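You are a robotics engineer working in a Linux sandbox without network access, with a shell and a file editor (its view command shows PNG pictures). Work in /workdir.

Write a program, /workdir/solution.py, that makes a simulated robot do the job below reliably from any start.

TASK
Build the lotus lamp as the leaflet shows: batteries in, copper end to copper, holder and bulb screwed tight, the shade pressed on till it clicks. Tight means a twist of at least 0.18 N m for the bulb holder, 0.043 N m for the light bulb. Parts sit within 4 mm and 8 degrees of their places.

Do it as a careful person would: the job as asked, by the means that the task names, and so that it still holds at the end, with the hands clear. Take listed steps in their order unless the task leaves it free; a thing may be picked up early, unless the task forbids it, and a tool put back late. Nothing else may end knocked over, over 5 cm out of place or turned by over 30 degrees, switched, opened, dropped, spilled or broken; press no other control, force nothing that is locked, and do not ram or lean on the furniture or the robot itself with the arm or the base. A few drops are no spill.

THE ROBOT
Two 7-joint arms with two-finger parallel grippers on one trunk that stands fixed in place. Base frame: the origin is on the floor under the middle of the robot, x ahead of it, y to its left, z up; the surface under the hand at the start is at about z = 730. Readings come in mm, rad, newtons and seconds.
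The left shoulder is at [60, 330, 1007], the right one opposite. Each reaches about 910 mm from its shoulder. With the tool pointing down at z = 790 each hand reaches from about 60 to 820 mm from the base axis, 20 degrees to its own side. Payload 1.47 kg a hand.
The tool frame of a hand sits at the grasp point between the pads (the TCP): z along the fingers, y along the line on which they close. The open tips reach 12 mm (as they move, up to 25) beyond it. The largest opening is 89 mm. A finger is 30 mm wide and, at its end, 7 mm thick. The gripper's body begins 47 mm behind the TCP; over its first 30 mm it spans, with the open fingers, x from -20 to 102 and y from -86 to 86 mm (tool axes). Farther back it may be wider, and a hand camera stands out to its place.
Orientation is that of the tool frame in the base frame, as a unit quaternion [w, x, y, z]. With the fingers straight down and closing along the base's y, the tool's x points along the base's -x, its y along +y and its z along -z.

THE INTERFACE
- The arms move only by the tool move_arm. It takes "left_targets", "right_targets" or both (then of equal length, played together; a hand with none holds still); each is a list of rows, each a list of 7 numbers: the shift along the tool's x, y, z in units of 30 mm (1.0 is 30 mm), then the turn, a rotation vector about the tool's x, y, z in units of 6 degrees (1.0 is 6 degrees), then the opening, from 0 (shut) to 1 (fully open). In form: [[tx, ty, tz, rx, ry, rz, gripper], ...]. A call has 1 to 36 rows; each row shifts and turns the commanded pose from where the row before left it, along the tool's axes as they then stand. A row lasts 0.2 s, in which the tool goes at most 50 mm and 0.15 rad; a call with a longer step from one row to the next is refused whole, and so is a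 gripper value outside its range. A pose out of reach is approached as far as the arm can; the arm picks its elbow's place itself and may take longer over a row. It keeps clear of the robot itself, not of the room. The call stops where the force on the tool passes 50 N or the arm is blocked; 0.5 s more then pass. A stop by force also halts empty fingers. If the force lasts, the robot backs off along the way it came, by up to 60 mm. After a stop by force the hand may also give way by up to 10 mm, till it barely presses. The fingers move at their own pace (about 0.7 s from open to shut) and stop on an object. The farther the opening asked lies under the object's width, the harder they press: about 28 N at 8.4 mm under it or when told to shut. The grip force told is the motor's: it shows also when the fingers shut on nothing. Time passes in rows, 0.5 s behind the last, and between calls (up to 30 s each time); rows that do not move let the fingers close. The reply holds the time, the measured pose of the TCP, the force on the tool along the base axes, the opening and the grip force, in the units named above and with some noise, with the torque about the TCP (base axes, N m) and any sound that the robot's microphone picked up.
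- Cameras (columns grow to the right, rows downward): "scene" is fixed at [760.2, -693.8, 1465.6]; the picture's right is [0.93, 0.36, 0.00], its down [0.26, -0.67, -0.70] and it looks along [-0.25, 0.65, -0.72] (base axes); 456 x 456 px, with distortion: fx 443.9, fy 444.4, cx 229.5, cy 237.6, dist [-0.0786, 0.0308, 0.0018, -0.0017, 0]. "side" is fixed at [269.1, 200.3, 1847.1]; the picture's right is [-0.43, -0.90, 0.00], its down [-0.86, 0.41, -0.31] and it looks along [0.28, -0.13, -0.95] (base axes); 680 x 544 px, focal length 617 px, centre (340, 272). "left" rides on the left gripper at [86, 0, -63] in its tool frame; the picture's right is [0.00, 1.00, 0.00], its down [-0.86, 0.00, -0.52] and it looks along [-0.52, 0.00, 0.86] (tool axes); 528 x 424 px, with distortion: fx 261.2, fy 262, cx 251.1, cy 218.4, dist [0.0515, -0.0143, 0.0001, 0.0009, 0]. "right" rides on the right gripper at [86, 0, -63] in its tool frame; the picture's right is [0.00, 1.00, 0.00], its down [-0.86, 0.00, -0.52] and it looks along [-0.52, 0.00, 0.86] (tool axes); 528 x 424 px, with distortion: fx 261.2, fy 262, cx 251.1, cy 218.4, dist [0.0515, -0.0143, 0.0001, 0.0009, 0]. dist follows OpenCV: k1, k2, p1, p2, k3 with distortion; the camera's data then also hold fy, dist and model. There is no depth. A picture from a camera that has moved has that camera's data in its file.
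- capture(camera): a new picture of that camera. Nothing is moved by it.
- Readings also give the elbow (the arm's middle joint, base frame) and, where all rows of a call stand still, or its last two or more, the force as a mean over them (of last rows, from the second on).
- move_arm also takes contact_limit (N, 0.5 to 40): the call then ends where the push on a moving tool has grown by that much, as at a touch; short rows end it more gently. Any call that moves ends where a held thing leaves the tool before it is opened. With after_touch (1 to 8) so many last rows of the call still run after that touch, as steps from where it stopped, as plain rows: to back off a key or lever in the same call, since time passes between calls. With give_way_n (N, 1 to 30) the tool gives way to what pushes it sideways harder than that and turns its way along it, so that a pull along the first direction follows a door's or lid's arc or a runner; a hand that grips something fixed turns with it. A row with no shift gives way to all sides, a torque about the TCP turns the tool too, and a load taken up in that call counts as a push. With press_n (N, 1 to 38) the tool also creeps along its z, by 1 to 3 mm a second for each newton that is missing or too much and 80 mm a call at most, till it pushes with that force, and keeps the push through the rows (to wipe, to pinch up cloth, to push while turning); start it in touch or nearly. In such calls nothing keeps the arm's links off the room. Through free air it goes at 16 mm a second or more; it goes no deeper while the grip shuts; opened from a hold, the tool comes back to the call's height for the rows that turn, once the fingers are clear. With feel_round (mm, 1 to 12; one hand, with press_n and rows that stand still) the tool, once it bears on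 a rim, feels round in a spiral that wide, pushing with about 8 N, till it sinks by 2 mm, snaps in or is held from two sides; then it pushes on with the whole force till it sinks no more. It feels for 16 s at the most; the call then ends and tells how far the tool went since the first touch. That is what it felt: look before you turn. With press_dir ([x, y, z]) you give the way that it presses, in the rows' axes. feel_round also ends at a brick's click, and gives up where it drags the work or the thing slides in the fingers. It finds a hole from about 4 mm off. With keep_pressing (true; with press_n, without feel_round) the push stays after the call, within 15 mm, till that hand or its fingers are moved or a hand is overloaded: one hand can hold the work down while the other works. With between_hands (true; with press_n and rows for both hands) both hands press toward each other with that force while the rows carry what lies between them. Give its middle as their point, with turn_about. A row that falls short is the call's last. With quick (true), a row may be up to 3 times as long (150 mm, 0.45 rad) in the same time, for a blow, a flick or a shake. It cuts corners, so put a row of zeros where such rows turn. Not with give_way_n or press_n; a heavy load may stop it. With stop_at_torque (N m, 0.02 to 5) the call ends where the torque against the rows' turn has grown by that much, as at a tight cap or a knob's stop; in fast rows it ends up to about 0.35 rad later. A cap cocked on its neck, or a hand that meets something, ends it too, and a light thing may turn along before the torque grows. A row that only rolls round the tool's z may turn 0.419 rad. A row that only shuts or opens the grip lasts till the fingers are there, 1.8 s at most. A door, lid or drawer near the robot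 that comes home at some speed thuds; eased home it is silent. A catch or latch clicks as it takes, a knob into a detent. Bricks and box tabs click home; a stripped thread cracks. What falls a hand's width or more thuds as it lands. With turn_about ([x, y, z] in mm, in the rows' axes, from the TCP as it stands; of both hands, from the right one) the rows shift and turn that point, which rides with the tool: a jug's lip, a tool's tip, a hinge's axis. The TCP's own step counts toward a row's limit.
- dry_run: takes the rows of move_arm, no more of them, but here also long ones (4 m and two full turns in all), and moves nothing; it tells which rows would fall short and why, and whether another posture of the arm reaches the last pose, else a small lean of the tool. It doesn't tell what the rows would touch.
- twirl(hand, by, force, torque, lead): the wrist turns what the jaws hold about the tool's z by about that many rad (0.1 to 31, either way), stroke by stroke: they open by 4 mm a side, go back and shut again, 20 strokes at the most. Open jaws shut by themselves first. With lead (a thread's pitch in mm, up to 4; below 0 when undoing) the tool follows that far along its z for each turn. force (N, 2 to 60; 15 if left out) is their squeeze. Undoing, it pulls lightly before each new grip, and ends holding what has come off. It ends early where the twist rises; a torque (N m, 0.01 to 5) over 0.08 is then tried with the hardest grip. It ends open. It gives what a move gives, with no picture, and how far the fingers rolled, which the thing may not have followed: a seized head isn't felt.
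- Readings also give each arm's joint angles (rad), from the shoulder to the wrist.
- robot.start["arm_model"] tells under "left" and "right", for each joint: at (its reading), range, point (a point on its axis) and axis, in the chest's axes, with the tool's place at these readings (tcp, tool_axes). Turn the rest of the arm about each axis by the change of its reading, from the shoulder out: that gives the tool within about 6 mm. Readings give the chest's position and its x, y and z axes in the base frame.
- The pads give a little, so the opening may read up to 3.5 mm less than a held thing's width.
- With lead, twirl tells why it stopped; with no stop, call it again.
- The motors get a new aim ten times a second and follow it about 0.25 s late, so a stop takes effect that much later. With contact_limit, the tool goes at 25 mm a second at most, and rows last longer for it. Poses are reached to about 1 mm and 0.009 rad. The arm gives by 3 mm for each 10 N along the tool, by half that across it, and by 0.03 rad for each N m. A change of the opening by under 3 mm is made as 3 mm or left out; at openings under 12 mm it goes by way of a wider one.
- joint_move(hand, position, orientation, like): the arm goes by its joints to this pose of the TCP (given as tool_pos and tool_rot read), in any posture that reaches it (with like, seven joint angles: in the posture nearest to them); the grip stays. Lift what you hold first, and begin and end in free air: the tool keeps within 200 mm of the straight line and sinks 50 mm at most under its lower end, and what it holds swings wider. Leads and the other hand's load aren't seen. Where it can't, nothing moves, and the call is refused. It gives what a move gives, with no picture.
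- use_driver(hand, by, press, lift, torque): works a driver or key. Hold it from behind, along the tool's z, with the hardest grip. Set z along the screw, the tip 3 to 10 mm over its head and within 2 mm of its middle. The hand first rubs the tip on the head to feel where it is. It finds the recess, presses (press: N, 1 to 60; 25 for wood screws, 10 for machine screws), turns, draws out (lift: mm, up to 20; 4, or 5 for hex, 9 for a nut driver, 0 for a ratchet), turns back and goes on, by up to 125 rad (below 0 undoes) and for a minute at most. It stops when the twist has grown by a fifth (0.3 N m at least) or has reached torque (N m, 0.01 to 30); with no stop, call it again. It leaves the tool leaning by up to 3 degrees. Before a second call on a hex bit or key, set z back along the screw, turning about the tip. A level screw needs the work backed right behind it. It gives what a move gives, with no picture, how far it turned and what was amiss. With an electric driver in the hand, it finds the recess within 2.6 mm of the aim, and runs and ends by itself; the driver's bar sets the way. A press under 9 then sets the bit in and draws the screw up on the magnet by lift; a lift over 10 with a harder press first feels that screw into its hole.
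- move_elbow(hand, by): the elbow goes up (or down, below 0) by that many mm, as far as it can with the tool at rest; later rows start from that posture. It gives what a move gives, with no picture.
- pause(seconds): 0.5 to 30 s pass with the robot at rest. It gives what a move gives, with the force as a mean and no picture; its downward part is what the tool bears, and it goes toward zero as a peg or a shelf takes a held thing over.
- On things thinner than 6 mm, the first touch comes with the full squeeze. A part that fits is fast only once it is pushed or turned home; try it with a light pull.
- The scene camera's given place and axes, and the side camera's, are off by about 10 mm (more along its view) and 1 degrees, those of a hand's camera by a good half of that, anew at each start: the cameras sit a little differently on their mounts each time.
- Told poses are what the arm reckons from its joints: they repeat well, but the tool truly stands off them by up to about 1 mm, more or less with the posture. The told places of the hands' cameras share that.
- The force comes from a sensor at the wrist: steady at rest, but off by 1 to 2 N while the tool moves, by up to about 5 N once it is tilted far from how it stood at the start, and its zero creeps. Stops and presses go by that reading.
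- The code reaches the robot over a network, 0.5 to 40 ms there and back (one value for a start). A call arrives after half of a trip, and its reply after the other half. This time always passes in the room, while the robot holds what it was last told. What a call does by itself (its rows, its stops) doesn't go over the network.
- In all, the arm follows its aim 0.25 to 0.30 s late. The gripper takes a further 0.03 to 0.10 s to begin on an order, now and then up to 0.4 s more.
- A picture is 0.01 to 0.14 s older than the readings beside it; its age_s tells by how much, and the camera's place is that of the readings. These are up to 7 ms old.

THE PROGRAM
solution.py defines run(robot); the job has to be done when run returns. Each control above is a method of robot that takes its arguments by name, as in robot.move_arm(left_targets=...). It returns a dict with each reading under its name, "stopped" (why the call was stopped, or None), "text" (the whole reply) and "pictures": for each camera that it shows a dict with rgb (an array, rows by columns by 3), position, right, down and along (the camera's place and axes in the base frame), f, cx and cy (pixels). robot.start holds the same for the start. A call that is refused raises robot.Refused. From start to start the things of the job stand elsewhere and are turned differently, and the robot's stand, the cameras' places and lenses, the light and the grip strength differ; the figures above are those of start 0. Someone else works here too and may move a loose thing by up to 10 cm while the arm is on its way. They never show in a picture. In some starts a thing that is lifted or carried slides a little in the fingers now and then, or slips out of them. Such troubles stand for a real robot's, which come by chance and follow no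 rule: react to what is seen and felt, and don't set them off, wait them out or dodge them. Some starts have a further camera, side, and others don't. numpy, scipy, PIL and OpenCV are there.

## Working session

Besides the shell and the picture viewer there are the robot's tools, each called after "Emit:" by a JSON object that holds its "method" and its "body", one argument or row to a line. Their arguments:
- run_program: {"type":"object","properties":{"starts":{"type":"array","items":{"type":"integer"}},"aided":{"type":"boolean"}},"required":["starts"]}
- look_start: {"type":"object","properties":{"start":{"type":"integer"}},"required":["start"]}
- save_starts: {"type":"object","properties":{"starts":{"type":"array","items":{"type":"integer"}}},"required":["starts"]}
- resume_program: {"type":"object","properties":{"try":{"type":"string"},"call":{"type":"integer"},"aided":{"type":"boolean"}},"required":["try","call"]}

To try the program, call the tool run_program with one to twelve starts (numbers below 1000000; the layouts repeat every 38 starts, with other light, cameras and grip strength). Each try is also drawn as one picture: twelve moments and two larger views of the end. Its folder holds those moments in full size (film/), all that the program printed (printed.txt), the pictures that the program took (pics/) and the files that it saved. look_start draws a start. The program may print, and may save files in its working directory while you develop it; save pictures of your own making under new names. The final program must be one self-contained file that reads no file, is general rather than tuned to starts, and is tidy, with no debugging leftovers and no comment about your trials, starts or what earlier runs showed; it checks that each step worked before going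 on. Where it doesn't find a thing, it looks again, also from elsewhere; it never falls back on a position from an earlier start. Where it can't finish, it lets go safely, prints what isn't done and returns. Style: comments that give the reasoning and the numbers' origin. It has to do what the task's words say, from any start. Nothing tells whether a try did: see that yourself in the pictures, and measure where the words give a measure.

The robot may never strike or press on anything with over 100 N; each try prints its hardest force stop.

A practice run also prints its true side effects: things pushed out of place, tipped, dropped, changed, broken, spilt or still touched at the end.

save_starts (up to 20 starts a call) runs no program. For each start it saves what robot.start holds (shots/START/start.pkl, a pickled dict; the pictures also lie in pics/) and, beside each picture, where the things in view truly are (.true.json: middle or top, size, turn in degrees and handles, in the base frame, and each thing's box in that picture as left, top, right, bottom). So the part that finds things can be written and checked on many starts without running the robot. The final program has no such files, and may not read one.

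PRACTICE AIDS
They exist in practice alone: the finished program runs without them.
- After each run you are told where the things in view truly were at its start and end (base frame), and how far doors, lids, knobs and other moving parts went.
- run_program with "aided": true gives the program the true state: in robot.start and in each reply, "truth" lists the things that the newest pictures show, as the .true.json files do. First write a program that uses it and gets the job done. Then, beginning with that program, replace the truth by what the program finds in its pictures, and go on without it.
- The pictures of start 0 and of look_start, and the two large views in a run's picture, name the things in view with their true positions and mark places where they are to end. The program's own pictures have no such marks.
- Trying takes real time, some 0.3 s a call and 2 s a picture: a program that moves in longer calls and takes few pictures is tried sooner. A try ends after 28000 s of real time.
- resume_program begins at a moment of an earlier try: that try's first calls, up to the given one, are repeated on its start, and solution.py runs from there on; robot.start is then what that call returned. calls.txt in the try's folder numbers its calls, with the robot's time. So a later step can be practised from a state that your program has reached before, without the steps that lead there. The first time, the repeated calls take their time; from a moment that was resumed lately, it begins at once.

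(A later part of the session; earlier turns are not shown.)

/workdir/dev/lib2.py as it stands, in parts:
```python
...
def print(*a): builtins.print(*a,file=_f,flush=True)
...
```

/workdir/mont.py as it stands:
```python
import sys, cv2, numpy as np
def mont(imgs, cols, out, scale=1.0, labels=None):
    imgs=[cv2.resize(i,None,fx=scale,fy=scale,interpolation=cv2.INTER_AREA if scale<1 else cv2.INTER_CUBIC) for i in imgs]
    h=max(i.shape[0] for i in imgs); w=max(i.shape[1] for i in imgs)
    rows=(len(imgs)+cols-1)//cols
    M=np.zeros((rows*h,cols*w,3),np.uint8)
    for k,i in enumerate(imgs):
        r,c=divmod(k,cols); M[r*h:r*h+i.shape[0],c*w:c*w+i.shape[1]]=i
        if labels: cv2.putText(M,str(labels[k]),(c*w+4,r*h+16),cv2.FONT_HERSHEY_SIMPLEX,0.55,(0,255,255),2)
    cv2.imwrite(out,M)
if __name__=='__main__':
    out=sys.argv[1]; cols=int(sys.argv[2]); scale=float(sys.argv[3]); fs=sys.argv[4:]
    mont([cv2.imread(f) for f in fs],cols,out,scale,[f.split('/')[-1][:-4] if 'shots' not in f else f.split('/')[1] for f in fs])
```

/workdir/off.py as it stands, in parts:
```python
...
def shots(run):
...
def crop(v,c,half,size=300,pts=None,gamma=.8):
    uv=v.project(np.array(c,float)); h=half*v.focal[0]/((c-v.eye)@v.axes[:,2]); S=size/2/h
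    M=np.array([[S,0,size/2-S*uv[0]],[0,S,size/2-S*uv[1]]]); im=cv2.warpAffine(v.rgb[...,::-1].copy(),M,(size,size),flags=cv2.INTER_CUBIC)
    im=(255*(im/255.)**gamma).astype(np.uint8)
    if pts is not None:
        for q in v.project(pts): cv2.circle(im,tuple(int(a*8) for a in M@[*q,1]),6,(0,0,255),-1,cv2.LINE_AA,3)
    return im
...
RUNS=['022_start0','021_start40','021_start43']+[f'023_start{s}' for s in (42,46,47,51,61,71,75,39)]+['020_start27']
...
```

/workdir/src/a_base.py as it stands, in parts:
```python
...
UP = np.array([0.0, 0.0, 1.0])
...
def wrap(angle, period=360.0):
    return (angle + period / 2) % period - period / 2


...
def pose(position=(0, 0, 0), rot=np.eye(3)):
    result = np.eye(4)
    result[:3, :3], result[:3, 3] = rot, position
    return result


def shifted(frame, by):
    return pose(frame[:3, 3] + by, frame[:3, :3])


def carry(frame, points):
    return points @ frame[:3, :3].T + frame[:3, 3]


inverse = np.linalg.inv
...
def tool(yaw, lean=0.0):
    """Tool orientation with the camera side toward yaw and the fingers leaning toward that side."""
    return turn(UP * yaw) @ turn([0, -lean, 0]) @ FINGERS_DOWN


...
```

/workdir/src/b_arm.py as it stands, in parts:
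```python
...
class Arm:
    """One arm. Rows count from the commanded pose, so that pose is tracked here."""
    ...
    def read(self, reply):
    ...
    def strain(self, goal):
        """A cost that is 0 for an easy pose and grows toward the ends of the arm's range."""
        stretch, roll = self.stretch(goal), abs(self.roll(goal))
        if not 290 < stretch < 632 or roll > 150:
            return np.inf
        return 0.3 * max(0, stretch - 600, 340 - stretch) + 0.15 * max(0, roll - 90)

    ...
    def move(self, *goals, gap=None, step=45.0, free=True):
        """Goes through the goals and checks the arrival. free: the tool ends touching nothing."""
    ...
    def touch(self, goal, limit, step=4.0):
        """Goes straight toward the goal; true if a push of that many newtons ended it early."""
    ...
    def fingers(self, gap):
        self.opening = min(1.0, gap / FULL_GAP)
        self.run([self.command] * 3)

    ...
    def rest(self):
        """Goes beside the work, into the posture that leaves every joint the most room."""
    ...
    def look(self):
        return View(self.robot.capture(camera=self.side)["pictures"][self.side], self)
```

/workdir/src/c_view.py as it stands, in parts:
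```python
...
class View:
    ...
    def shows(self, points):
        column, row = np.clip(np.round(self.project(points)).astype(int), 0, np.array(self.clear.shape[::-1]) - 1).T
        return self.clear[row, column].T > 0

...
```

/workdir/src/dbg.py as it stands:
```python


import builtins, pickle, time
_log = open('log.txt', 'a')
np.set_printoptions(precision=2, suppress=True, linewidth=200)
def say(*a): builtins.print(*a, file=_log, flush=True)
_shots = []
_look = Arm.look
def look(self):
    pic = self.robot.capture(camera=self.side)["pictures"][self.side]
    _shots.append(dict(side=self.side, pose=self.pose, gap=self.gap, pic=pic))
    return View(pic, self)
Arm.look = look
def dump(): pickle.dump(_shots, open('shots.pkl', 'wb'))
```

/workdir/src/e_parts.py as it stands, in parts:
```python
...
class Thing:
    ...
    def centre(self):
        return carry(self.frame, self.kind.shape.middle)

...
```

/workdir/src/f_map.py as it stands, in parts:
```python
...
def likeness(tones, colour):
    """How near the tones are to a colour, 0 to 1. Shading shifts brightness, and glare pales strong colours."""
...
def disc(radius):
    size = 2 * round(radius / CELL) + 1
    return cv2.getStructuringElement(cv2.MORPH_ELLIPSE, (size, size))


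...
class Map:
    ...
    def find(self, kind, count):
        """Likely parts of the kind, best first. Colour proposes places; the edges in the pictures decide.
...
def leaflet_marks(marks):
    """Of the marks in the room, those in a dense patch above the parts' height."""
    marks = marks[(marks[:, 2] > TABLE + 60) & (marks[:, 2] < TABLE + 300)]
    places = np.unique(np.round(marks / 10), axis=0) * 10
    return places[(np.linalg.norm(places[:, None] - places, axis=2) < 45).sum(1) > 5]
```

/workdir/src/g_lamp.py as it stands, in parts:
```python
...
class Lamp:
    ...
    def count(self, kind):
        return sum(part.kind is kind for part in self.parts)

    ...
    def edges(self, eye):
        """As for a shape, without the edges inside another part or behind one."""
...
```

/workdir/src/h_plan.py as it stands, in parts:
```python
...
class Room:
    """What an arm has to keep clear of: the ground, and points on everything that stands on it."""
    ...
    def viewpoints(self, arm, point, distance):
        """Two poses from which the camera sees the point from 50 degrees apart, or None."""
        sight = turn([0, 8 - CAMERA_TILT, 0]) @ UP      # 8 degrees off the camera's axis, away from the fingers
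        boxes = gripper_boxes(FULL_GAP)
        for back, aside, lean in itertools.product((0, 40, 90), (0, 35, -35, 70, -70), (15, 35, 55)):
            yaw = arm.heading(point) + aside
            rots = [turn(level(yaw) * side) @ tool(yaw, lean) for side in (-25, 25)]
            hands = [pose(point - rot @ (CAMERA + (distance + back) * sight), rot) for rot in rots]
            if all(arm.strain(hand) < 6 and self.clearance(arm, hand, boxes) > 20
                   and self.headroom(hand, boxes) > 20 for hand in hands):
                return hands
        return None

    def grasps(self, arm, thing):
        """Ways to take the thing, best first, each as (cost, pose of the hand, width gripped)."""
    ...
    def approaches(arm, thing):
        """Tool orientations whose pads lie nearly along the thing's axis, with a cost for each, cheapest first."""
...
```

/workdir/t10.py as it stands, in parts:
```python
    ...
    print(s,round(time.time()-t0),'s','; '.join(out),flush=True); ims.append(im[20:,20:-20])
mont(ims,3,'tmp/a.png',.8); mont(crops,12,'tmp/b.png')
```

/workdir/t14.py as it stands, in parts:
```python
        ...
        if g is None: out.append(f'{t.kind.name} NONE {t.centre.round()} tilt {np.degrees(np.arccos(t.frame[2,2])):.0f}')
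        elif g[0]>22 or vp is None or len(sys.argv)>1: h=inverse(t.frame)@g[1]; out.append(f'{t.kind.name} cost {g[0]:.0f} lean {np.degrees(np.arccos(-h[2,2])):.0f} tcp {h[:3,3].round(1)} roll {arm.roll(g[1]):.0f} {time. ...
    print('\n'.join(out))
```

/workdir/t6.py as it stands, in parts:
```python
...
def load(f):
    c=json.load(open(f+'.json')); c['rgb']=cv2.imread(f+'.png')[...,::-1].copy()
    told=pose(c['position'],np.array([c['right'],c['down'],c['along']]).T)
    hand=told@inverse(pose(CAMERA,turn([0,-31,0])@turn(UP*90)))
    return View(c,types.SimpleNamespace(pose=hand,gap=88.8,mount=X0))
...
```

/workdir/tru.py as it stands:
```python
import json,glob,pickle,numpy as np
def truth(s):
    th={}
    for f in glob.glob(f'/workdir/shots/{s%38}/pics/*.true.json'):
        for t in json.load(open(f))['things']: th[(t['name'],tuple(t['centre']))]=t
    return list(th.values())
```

Emit:
{"method": "run_program", "body": {
  "starts": [0]
}}

```text
start 0: the program ran to its end; ended at 10 s after 188 calls; force stops 0; side effects: none; picture: runs/024_start0/film.png
truly, at the start (base frame, mm): lamp foot middle [555.0, 79.0, 844.0], turned 114.0 degrees; battery middle [384.0, -119.0, 743.0], turned -78.0 degrees; battery middle [397.0, -182.0, 743.0], turned -78.0 degrees; foot cover middle [619.0, -357.0, 756.0], turned 93.0 degrees; stem sleeve middle [601.0, -263.0, 744.0], turned 143.0 degrees; leaf pair middle [657.0, -90.0, 743.0], turned 23.0 degrees; stem sleeve middle [452.0, -219.0, 744.0], turned -13.0 degrees; leaf pair middle [667.0, -179.0, 743.0], turned -168.0 degrees; stem sleeve middle [606.0, -17.0, 738.0], turned -177.0 degrees; calyx middle [466.0, 348.0, 743.0], turned 173.0 degrees; large petal tier middle [658.0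, 482.0, 752.0], turned -62.0 degrees; spacer middle [508.0, 541.0, 740.0], turned 50.0 degrees; medium petal tier middle [593.0, 257.0, 757.0], turned 151.0 degrees; spacer middle [377.0, 260.0, 740.0], turned -16.0 degrees; small petal tier middle [368.0, 474.0, 758.0], turned -39.0 degrees; stamen crown middle [460.0, 267.0, 741.0], turned -97.0 degrees
truly, at the end (base frame, mm): lamp foot middle [555.0, 79.0, 844.0], turned 114.0 degrees; battery middle [384.0, -119.0, 743.0], turned -78.0 degrees; battery middle [397.0, -182.0, 743.0], turned -78.0 degrees; foot cover middle [619.0, -357.0, 756.0], turned 93.0 degrees; stem sleeve middle [601.0, -263.0, 744.0], turned 143.0 degrees; leaf pair middle [657.0, -90.0, 743.0], turned 23.0 degrees; stem sleeve middle [452.0, -219.0, 744.0], turned -13.0 degrees; leaf pair middle [667.0, -179.0, 743.0], turned -168.0 degrees; stem sleeve middle [606.0, -17.0, 738.0], turned -177.0 degrees; calyx middle [466.0, 348.0, 743.0], turned 173.0 degrees; large petal tier middle [658.0, 482.0, 752.0], turned -62.0 degrees; spacer middle [508.0, 541.0, 740.0], turned 50.0 degrees; medium petal tier middle [593.0, 257.0, 757.0], turned 151.0 degrees; spacer middle [377.0, 260.0, 740.0], turned -16.0 degrees; small petal tier middle [368.0, 474.0, 758.0], turned -39.0 degrees; stamen crown middle [460.0, 267.0, 741.0], turned -97.0 degrees
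```

```bash
cd /workdir && cat runs/024_start0/log.txt
```

```text
[ -9.51 -21.89 -10.43 117.97  -3.72  83.42 -18.51]
[ -5.33 -26.13  -1.2  121.7   -0.52  84.51  -6.42]
left -30 770 0 0 190/114+ 230/154+ 270/194+ 310/234+ 350/274+ 400/324+
left -30 880 15 0 190/105+ 230/130+ 270/161+ 310/195+ 350/231+ 400/278+ 450/325+
left -30 770 42 0 190/81- 230/104- 270/114- 310/136- 350/165+ 400/206+ 450/250+ 500/297+
left -30 770 42 90 190/185+ 230/215+ 270/247+ 310/281+ 350/316+
left -30 770 -20 0 190/204+ 230/243+ 270/283+ 310/323+
left -30 1000 90 0 190/89- 230/71- 270/72- 310/93- 350/123- 400/167+ 450/214+ 500/262+
left -30 1000 90 45 190/126+ 230/121+ 270/127+ 310/145+ 350/171+ 400/210+ 450/252+ 500/297+
left 0 770 0 0 190/114+ 230/154+ 270/194+ 310/234+ 350/274+ 400/324+
left 0 880 15 0 190/105+ 230/130+ 270/161+ 310/195+ 350/231+ 400/278+ 450/325+
left 0 770 42 0 190/81- 230/104- 270/114- 310/136- 350/165+ 400/206+ 450/250+ 500/297+
left 0 770 42 90 190/185+ 230/215+ 270/247+ 310/281+ 350/316+
left 0 770 -20 0 190/204+ 230/243+ 270/283+ 310/323+
left 0 1000 90 0 190/89- 230/71- 270/72- 310/93- 350/123- 400/167- 450/214+ 500/262+
left 0 1000 90 45 190/126+ 230/121+ 270/127+ 310/145+ 350/171+ 400/210+ 450/252+ 500/297+
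left 35 770 0 0 190/114+ 230/154+ 270/194+ 310/234+ 350/274+ 400/324+
left 35 880 15 0 190/105+ 230/130+ 270/161+ 310/195+ 350/231+ 400/278+ 450/325+
left 35 770 42 0 190/81- 230/104- 270/114- 310/136- 350/165+ 400/206+ 450/250+ 500/297+
left 35 770 42 90 190/185+ 230/215+ 270/247+ 310/281+ 350/316+
left 35 770 -20 0 190/204+ 230/243+ 270/283+ 310/323+
left 35 1000 90 0 190/89- 230/71- 270/72- 310/93- 350/123- 400/167- 450/214+ 500/262+
left 35 1000 90 45 190/126- 230/121+ 270/127- 310/145+ 350/171+ 400/210+ 450/252+ 500/297+
left 60 770 0 0 190/114+ 230/154+ 270/194+ 310/234+ 350/274+ 400/324+
left 60 880 15 0 190/105+ 230/130+ 270/161+ 310/195+ 350/231+ 400/278+ 450/325+
left 60 770 42 0 190/81- 230/104- 270/114- 310/136- 350/165+ 400/206+ 450/250+ 500/297+
left 60 770 42 90 190/185+ 230/215+ 270/247+ 310/281+ 350/316+
left 60 770 -20 0 190/204+ 230/243+ 270/283+ 310/323+
left 60 1000 90 0 190/89- 230/71- 270/72- 310/93- 350/123- 400/167- 450/214+ 500/262+
left 60 1000 90 45 190/126- 230/121- 270/127- 310/145- 350/171+ 400/210+ 450/252+ 500/297+
```

```bash
cd /workdir && cat > sub.py <<'E'
def sub(f,a,b):
    s=open(f).read(); assert s.count(a)==1,(f,a,s.count(a)); open(f,'w').write(s.replace(a,b))
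E
python - <<'E'
from sub import sub
sub('src/b_arm.py','290 < stretch < 632','175 < stretch < 632')
sub('src/b_arm.py','0.3 * max(0, stretch - 600, 340 - stretch)','0.3 * max(0, stretch - 600, (250 - stretch) / 2)')
sub('src/h_plan.py','(15, 35, 55)):','(15, 35, -5, 55, -25)):')
sub('t14.py','np.arccos(-h[2,2])','np.arccos(np.clip(-h[2,2],-1,1))')
E
timeout 550 python t14.py 0; timeout 550 python t14.py
```

```text
== 0 lamp 0.84 [ 1.37 -0.64  1.56] 0.2 3.1 s
foot cover cost 0 lean 0 tcp [ 0.  -0.  51.9] roll 3 0.2s 
large petal tier cost 5 lean 0 tcp [-0.   0.  33.9] roll 3 0.8s 
medium petal tier cost 7 lean 0 tcp [ 0.   0.  34.4] roll 9 2.3s 
leaf pair cost 3 lean 0 tcp [ 0.   0.  29.4] roll -2 0.2s 
leaf pair cost 6 lean 0 tcp [ 0.  -0.  27.9] roll 1 0.2s 
calyx cost 5 lean 0 tcp [ 0.   0.  31.8] roll -3 0.7s 
shade cost 11 lean 90 tcp [ -6.1 -16.7  29.5] roll 61 0.1s 
battery NONE [ 397. -182.  742.] tilt 89
battery cost 30 lean 114 tcp [-24.7  -4.4  -0.7] roll -21 0.2s 
bulb holder cost 0 lean 0 tcp [ 0.   0.  45.9] roll 3 0.3s 
stamen crown cost 3 lean 0 tcp [ 0.  -0.  25.4] roll -1 0.6s 
stem sleeve cost 0 lean 180 tcp [  0.    0.  -12.8] roll 3 0.4s 
stem sleeve cost 1 lean 0 tcp [ 0.  -0.  28.8] roll 4 0.3s 
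stem sleeve cost 5 lean 180 tcp [ -0.    0.  -17.2] roll -50 1.4s 
small petal tier cost 13 lean 0 tcp [ 0.  -0.  36.9] roll 26 2.6s 
light bulb cost 13 lean 75 tcp [-19.2   3.4  33.7] roll -10 0.7s 
spacer cost 3 lean 0 tcp [ 0.   0.  26.5] roll 5 0.5s 
spacer cost 6 lean 0 tcp [-9.8  1.7 26.8] roll 2 0.6s 
== 0 lamp 0.84 [ 1.37 -0.64  1.56] 0.2 3.0 s
battery NONE [ 397. -182.  742.] tilt 89
battery cost 30 lean 114 tcp [-24.7  -4.4  -0.7] roll -21 0.1s 
== 40 lamp 0.86 [ 0.72 -0.57  0.55] 0.1 3.0 s

== 43 lamp 0.75 [-0.06 -0.33 -0.53] 0.4 20.4 s
battery cost 25 lean 120 tcp [-25.3   0.   -3.6] roll -26 0.1s 
battery cost 29 lean 144 tcp [-23.4  -0.  -15.7] roll -20 0.1s 
light bulb cost 44 lean 120 tcp [18.6 -0.  12. ] roll -145 0.1s 
== 42 lamp 0.87 [1.21 0.18 0.99] -0.2 3.0 s
light bulb NONE [391.  31. 742.] tilt 95
== 46 lamp 0.78 [ 0.66 -0.87 -1.13] -0.0 2.7 s
light bulb NONE [ 395. -218.  746.] tilt 90
== 47 lamp 0.73 [ 0.98 -0.27  0.9 ] -0.3 19.0 s
battery cost 26 lean 60 tcp [-23.7   0.    2.7] roll 146 0.2s 
battery NONE [ 350. -204.  742.] tilt 86
== 51 lamp 0.75 [-1.39  0.23  0.49] 0.1 20.6 s
leaf pair NONE [770. -73. 739.] tilt 24
battery cost 22 lean 120 tcp [-24.8  -0.   -3.3] roll -22 0.1s 
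== 61 lamp 0.83 [-1.21  0.18 -0.08] 0.1 3.1 s
leaf pair NONE [768. -62. 740.] tilt 8
leaf pair cost 23 lean 6 tcp [ 0.   2.5 30.5] roll 63 0.5s 
== 71 lamp 0.75 [ 1.81 -0.19  2.13] -0.2 3.0 s
medium petal tier cost 27 lean 30 tcp [-2.8  2.3 38.8] roll 3 0.2s 
leaf pair NONE [ 771. -175.  740.] tilt 26
light bulb cost 51 lean 90 tcp [-20.5  -7.5  28.5] roll -35 0.9s 
== 75 lamp 0.86 [-0.51  0.63  0.48] 0.2 20.3 s
leaf pair NONE [ 767. -156.  739.] tilt 25
battery NONE [ 490. -234.  743.] tilt 88
light bulb cost 31 lean 30 tcp [17.3 -6.3 50.3] roll 10 0.1s 
== 39 lamp 0.83 [-0.41 -0.08  0.22] 0.5 3.0 s
leaf pair NONE [767. -58. 740.] tilt 10
shade cost 37 lean 60 tcp [ 16.8 -14.1  30.6] roll 149 0.1s 
== 27 lamp 0.77 [ 0.33 -2.32 -0.82] 0.3 3.0 s
large petal tier cost 29 lean 30 tcp [-3.6 -0.6 38.3] roll 3 0.2s 
leaf pair cost 42 lean 31 tcp [-3.8  3.3 34.1] roll 37 0.1s 
battery NONE [ 559. -147.  741.] tilt 87
battery NONE [564. -82. 741.] tilt 88
```

```bash
cd /workdir && cat >> off.py <<'E'
import builtins; builtins.say=print
class R0: start=pickle.load(open('/workdir/shots/0/start.pkl','rb'))
ARMS=[Arm(R0,s) for s in ('left','right')]
ORDER=[(FOOT,1),(COVER,1),(LARGE,1),(MEDIUM,1),(LEAF,2),(CALYX,1),(SHADE,1),(BATTERY,2),(HOLDER,1),(CROWN,1),(SLEEVE,3),(SMALL,1),(BULB,1),(SPACER,2),(STAND,1)]
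def scene(r):
    V,cal=shots(r); m=Map(V[:16],leaflet_marks(np.vstack([cal[h][1] for h in cal])))
    return V,m,[t for k,n in ORDER for t in m.find(k,n)[:n]]
E
cat > t15.py <<'E'
from off import *
crops=[]
for i in (6,7,8,9,10):
    V,m,things=scene(RUNS[i]); wood=(likeness(m.tones,WOOD)>.5)&m.table
    P=sorted(cv2.findContours(cv2.morphologyEx(np.uint8(wood),cv2.MORPH_OPEN,disc(6)),cv2.RETR_EXTERNAL,cv2.CHAIN_APPROX_SIMPLE)[0],key=cv2.contourArea)[-2:]
    print([np.round(np.array(cv2.minAreaRect(p)[1])*2) for p in P])
    t=max([t for t in things if t.kind is LEAF],key=lambda t:t.centre[0]); print(RUNS[i],t.centre,'x',t.frame[:3,0],'z',t.frame[:3,2])
    room=Room(m.ground,[o.cloud for o in things if o is not t])
    for arm in ARMS:
        A=room.approaches(arm,t); g=next(room.grasps(arm,t),None)
        print('  ',arm.side,len(A),[(round(a[0]),a[2]) for a in A[:6]],g and round(g[0]))
    vs=sorted([v for v in V[:16] if v.shows(t.centre)],key=lambda v:np.linalg.norm(v.eye-t.centre))
    crops+=[crop(v,t.centre,90,300,carry(t.frame,t.kind.shape.edges(carry(inverse(t.frame),v.eye))[0])) for v in (vs[0],vs[2],vs[-1])]
mont(crops[::3]+crops[1::3]+crops[2::3],5,'tmp/a.png')
E
python t15.py
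```

```text
[array([315., 329.]), array([314., 328.])]
023_start51 [770.31 -73.39 738.57] x [-0.27  0.96  0.1 ] z [0.41 0.02 0.91]
   left 0 [] None
   right 0 [] None
[array([334., 315.]), array([315., 327.])]
023_start61 [767.7  -62.35 739.77] x [-0.64  0.77  0.01] z [0.12 0.09 0.99]
   left 7 [(23, 30), (27, 30), (28, 30), (30, 30), (32, 30), (32, 30)] 38
   right 2 [(34, 30), (39, -30)] None
[array([312., 326.]), array([316., 330.])]
023_start71 [ 770.76 -175.24  740.13] x [-0.59  0.79  0.15] z [0.41 0.14 0.9 ]
   left 0 [] None
   right 0 [] None
[array([315., 327.]), array([312., 332.])]
023_start75 [ 766.57 -156.23  739.14] x [-0.18  0.98  0.08] z [0.42 0.01 0.91]
   left 0 [] None
   right 0 [] None
[array([326., 315.]), array([315., 330.])]
023_start39 [767.08 -57.8  740.26] x [-0.56  0.83  0.  ] z [0.14 0.09 0.99]
   left 6 [(28, 30), (30, 30), (32, 30), (33, 30), (34, 30), (45, -30)] 43
   right 0 [] None
```

View /workdir/tmp/a.png

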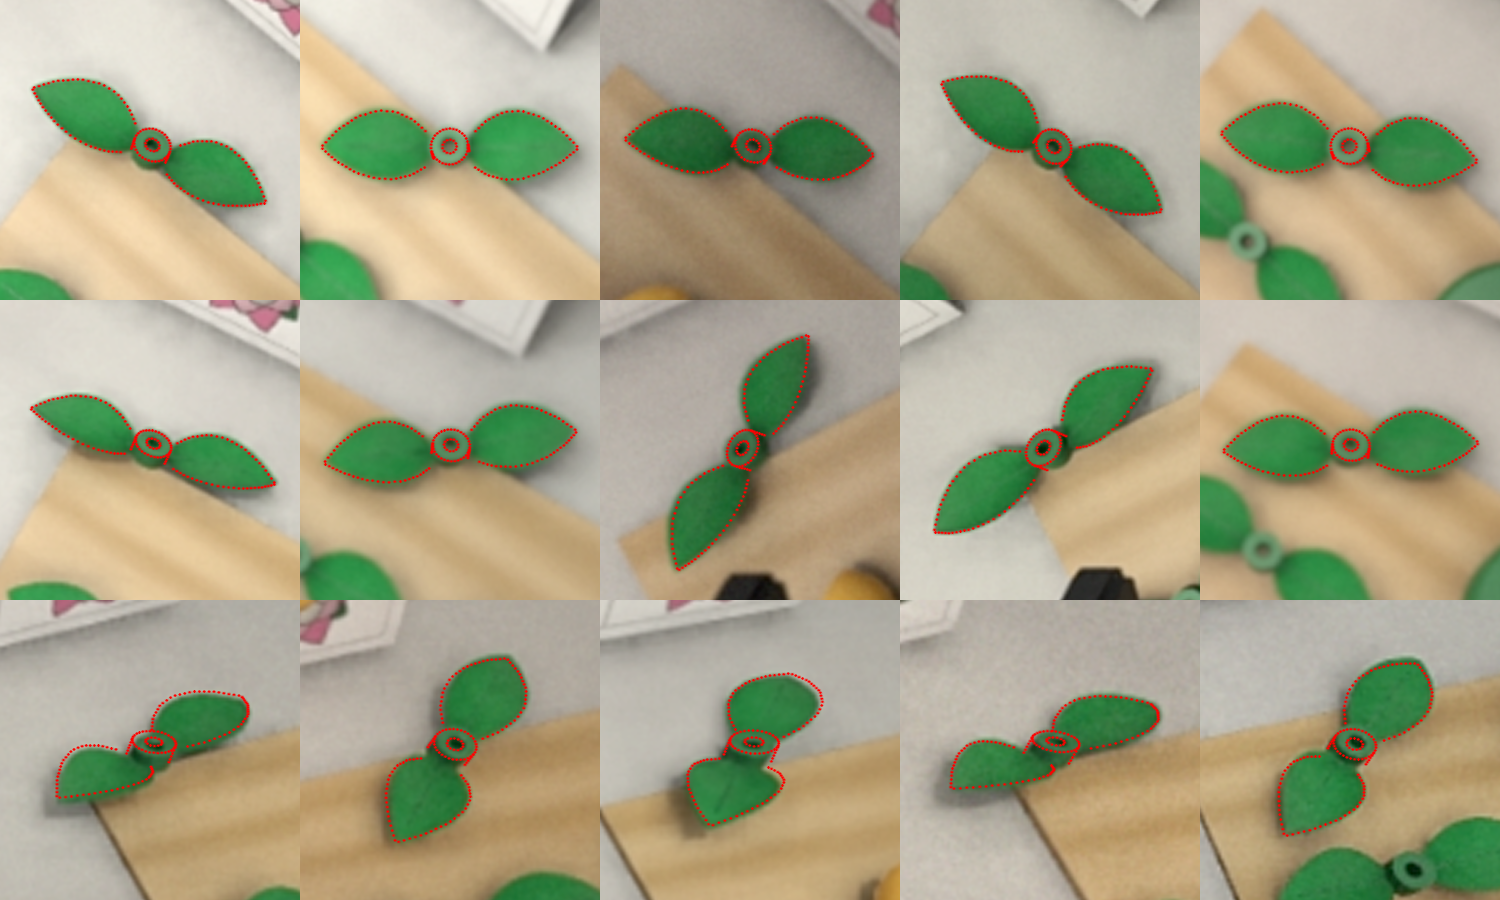

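```bash
cd /workdir && cat > dev/s5.py <<'E'
def run(robot):
    arms = [Arm(robot, s) for s in ('left', 'right')]
    for arm in arms: arm.rest()
    arm = arms[1]
    def true(c):
        return min([t for t in robot.capture(camera='side')['truth'] if t['name'] == 'leaf pair'], key=lambda t: np.linalg.norm(np.array(t['centre'][:2]) - c[:2]))
    c = np.array([667, -179, 736.])
    for lean, gap in ((0, 28), (0, 34), (45, 28), (45, 34), (30, 30)):
        t = true(c); c[:2] = t['centre'][:2]; yaw = wrap(t['yaw'] + 90 + 60, 180) - 60
        rot = tool(yaw, lean); corner = np.array([-15.5 if lean else 0, 0, 24.9])
        g = pose(c + UP * 1 - rot @ corner, rot)
        arm.move(shifted(g, UP * 100), gap=gap); arm.move(shifted(g, UP * 20))
        s = arm.touch(g, 4, 2); z = carry(arm.pose, corner)
        say(lean, gap, t['centre'], t['yaw'], t['tilt'], s, z - c, arm.force)
        arm.move(shifted(arm.command, UP * .5), free=False); arm.fingers(0); say('  gap', arm.gap, arm.squeeze); at = arm.command
        try: arm.move(shifted(at, UP * 40))
        except Trouble as e: say(e)
        arm.look(); t = true(c); say('  up', arm.gap, t['centre'], t['yaw'], t['tilt'])
        arm.touch(shifted(at, -UP), 5); arm.fingers(gap); arm.move(shifted(at, UP * 100))
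    dump()
E
cat src/a_base.py src/b_arm.py src/c_view.py src/dbg.py dev/s5.py > solution.py
```

```text
(no output)
```

Emit:
{"method": "run_program", "body": {
  "starts": [0],
  "aided": true
}}

```text
start 0: the program crashed; ended at 21 s after 14 calls; force stops 0; side effects: none; picture: runs/025_start0/film.png
truly, at the start (base frame, mm): lamp foot middle [555.0, 79.0, 844.0], turned 114.0 degrees; battery middle [384.0, -119.0, 743.0], turned -78.0 degrees; battery middle [397.0, -182.0, 743.0], turned -78.0 degrees; foot cover middle [619.0, -357.0, 756.0], turned 93.0 degrees; stem sleeve middle [601.0, -263.0, 744.0], turned 143.0 degrees; leaf pair middle [657.0, -90.0, 743.0], turned 23.0 degrees; stem sleeve middle [452.0, -219.0, 744.0], turned -13.0 degrees; leaf pair middle [667.0, -179.0, 743.0], turned -168.0 degrees; stem sleeve middle [606.0, -17.0, 738.0], turned -177.0 degrees; calyx middle [466.0, 348.0, 743.0], turned 173.0 degrees; large petal tier middle [658.0, 482.0, 752.0], turned -62.0 degrees; spacer middle [508.0, 541.0, 740.0], turned 50.0 degrees; medium petal tier middle [593.0, 257.0, 757.0], turned 151.0 degrees; spacer middle [377.0, 260.0, 740.0], turned -16.0 degrees; small petal tier middle [368.0, 474.0, 758.0], turned -39.0 degrees; stamen crown middle [460.0, 267.0, 741.0], turned -97.0 degrees
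truly, at the end (base frame, mm): lamp foot middle [555.0, 79.0, 844.0], turned 114.0 degrees; battery middle [384.0, -119.0, 743.0], turned -78.0 degrees; battery middle [397.0, -182.0, 743.0], turned -78.0 degrees; foot cover middle [619.0, -357.0, 756.0], turned 93.0 degrees; stem sleeve middle [601.0, -263.0, 744.0], turned 143.0 degrees; leaf pair middle [657.0, -90.0, 743.0], turned 23.0 degrees; stem sleeve middle [452.0, -219.0, 744.0], turned -13.0 degrees; leaf pair middle [669.0, -178.0, 743.0], turned -168.0 degrees; stem sleeve middle [606.0, -17.0, 738.0], turned -177.0 degrees; calyx middle [466.0, 348.0, 743.0], turned 173.0 degrees; large petal tier middle [658.0, 482.0, 752.0], turned -62.0 degrees; spacer middle [508.0, 541.0, 740.0], turned 50.0 degrees; medium petal tier middle [593.0, 257.0, 757.0], turned 151.0 degrees; spacer middle [377.0, 260.0, 740.0], turned -16.0 degrees; small petal tier middle [368.0, 474.0, 758.0], turned -39.0 degrees; stamen crown middle [460.0, 267.0, 741.0], turned -97.0 degrees
Traceback (most recent call last):
  File "solution.py", line 413, in run
    arm.touch(shifted(at, -UP), 5); arm.fingers(gap); arm.move(shifted(at, UP * 100))
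    ~~~~~~~~~^^^^^^^^^^^^^^^^^^^^^
  File "solution.py", line 233, in touch
    raise Trouble(f"the {self.side} hand was stopped ({self.stopped})")
<run_path>.Trouble: the right hand was stopped (stopped in row 11 (right hand): the held thing left the tool; the commanded pose is now the measured one)
```

```bash
cd /workdir && cat runs/025_start0/log.txt
```

```text
0 28 [667.0, -179.0, 743.0] -168.0 0 True [1.06 0.35 9.6 ] [0.  0.3 0.9]
  gap 22.1 27.7
  up 22.1 [668.0, -178.0, 784.0] -168.0 0
```

```bash
cd /workdir && sed -i 's/((0, 28), (0, 34), (45, 28), (45, 34), (30, 30))/((45, 28), (45, 34), (30, 28), (55, 26), (0, 25))/; s/arm.touch(shifted(at, -UP), 5); arm.fingers/arm.move(shifted(at, UP * 1.5)); arm.fingers/' dev/s5.py && cat src/a_base.py src/b_arm.py src/c_view.py src/dbg.py dev/s5.py > solution.py
```

```text
(no output)
```

Emit:
{"method": "run_program", "body": {
  "starts": [0],
  "aided": true
}}

```text
start 0: the program ran to its end; ended at 75 s after 64 calls; force stops 0; side effects: none; picture: runs/026_start0/film.png
truly, at the start (base frame, mm): lamp foot middle [555.0, 79.0, 844.0], turned 114.0 degrees; battery middle [384.0, -119.0, 743.0], turned -78.0 degrees; battery middle [397.0, -182.0, 743.0], turned -78.0 degrees; foot cover middle [619.0, -357.0, 756.0], turned 93.0 degrees; stem sleeve middle [601.0, -263.0, 744.0], turned 143.0 degrees; leaf pair middle [657.0, -90.0, 743.0], turned 23.0 degrees; stem sleeve middle [452.0, -219.0, 744.0], turned -13.0 degrees; leaf pair middle [667.0, -179.0, 743.0], turned -168.0 degrees; stem sleeve middle [606.0, -17.0, 738.0], turned -177.0 degrees; calyx middle [466.0, 348.0, 743.0], turned 173.0 degrees; large petal tier middle [658.0, 482.0, 752.0], turned -62.0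 degrees; spacer middle [508.0, 541.0, 740.0], turned 50.0 degrees; medium petal tier middle [593.0, 257.0, 757.0], turned 151.0 degrees; spacer middle [377.0, 260.0, 740.0], turned -16.0 degrees; small petal tier middle [368.0, 474.0, 758.0], turned -39.0 degrees; stamen crown middle [460.0, 267.0, 741.0], turned -97.0 degrees
truly, at the end (base frame, mm): lamp foot middle [555.0, 79.0, 844.0], turned 114.0 degrees; battery middle [384.0, -119.0, 743.0], turned -78.0 degrees; battery middle [397.0, -182.0, 743.0], turned -78.0 degrees; foot cover middle [619.0, -357.0, 756.0], turned 93.0 degrees; stem sleeve middle [601.0, -263.0, 744.0], turned 143.0 degrees; leaf pair middle [657.0, -90.0, 743.0], turned 23.0 degrees; stem sleeve middle [452.0, -219.0, 744.0], turned -13.0 degrees; leaf pair middle [667.0, -180.0, 743.0], turned -168.0 degrees; stem sleeve middle [606.0, -17.0, 738.0], turned -177.0 degrees; calyx middle [466.0, 348.0, 743.0], turned 173.0 degrees; large petal tier middle [658.0, 482.0, 752.0], turned -62.0 degrees; spacer middle [508.0, 541.0, 740.0], turned 50.0 degrees; medium petal tier middle [593.0, 257.0, 757.0], turned 151.0 degrees; spacer middle [377.0, 260.0, 740.0], turned -16.0 degrees; small petal tier middle [368.0, 474.0, 758.0], turned -39.0 degrees; stamen crown middle [460.0, 267.0, 741.0], turned -97.0 degrees
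```

```bash
cd /workdir && cat runs/026_start0/log.txt; ls runs/026_start0/pics | grep right.png | head; python mont.py tmp/a.png 3 1 $(ls runs/026_start0/pics/*right.png | tail -5)
```

```text
45 28 [667.0, -179.0, 743.0] -168.0 0 True [0.87 0.59 5.81] [-0.1  0.3  0.9]
  gap 22.1 27.8
  up 22.1 [667.0, -179.0, 784.0] -168.0 0
45 34 [667.0, -178.0, 743.0] -168.0 0 True [ 0.51 -0.13  6.44] [-0.1  0.2  1.2]
  gap 22.1 28.1
  up 22.1 [667.0, -179.0, 784.0] -168.0 0
30 28 [667.0, -179.0, 743.0] -168.0 0 True [0.28 0.55 6.09] [-0.2  0.4  1.2]
  gap 22.1 28.3
  up 22.1 [668.0, -178.0, 784.0] -168.0 0
55 26 [668.0, -180.0, 743.0] -168.0 0 True [0.19 0.33 5.77] [0.1 0.2 1.5]
  gap 22.1 28.2
  up 22.1 [668.0, -180.0, 784.0] -168.0 0
0 25 [668.0, -180.0, 743.0] -168.0 0 True [0.37 0.51 9.5 ] [-0.3  0.1  1.2]
  gap 22.1 27.8
  up 22.1 [669.0, -180.0, 784.0] -168.0 1
000_right.png
015_right.png
029_right.png
043_right.png
057_right.png
071_right.png
```

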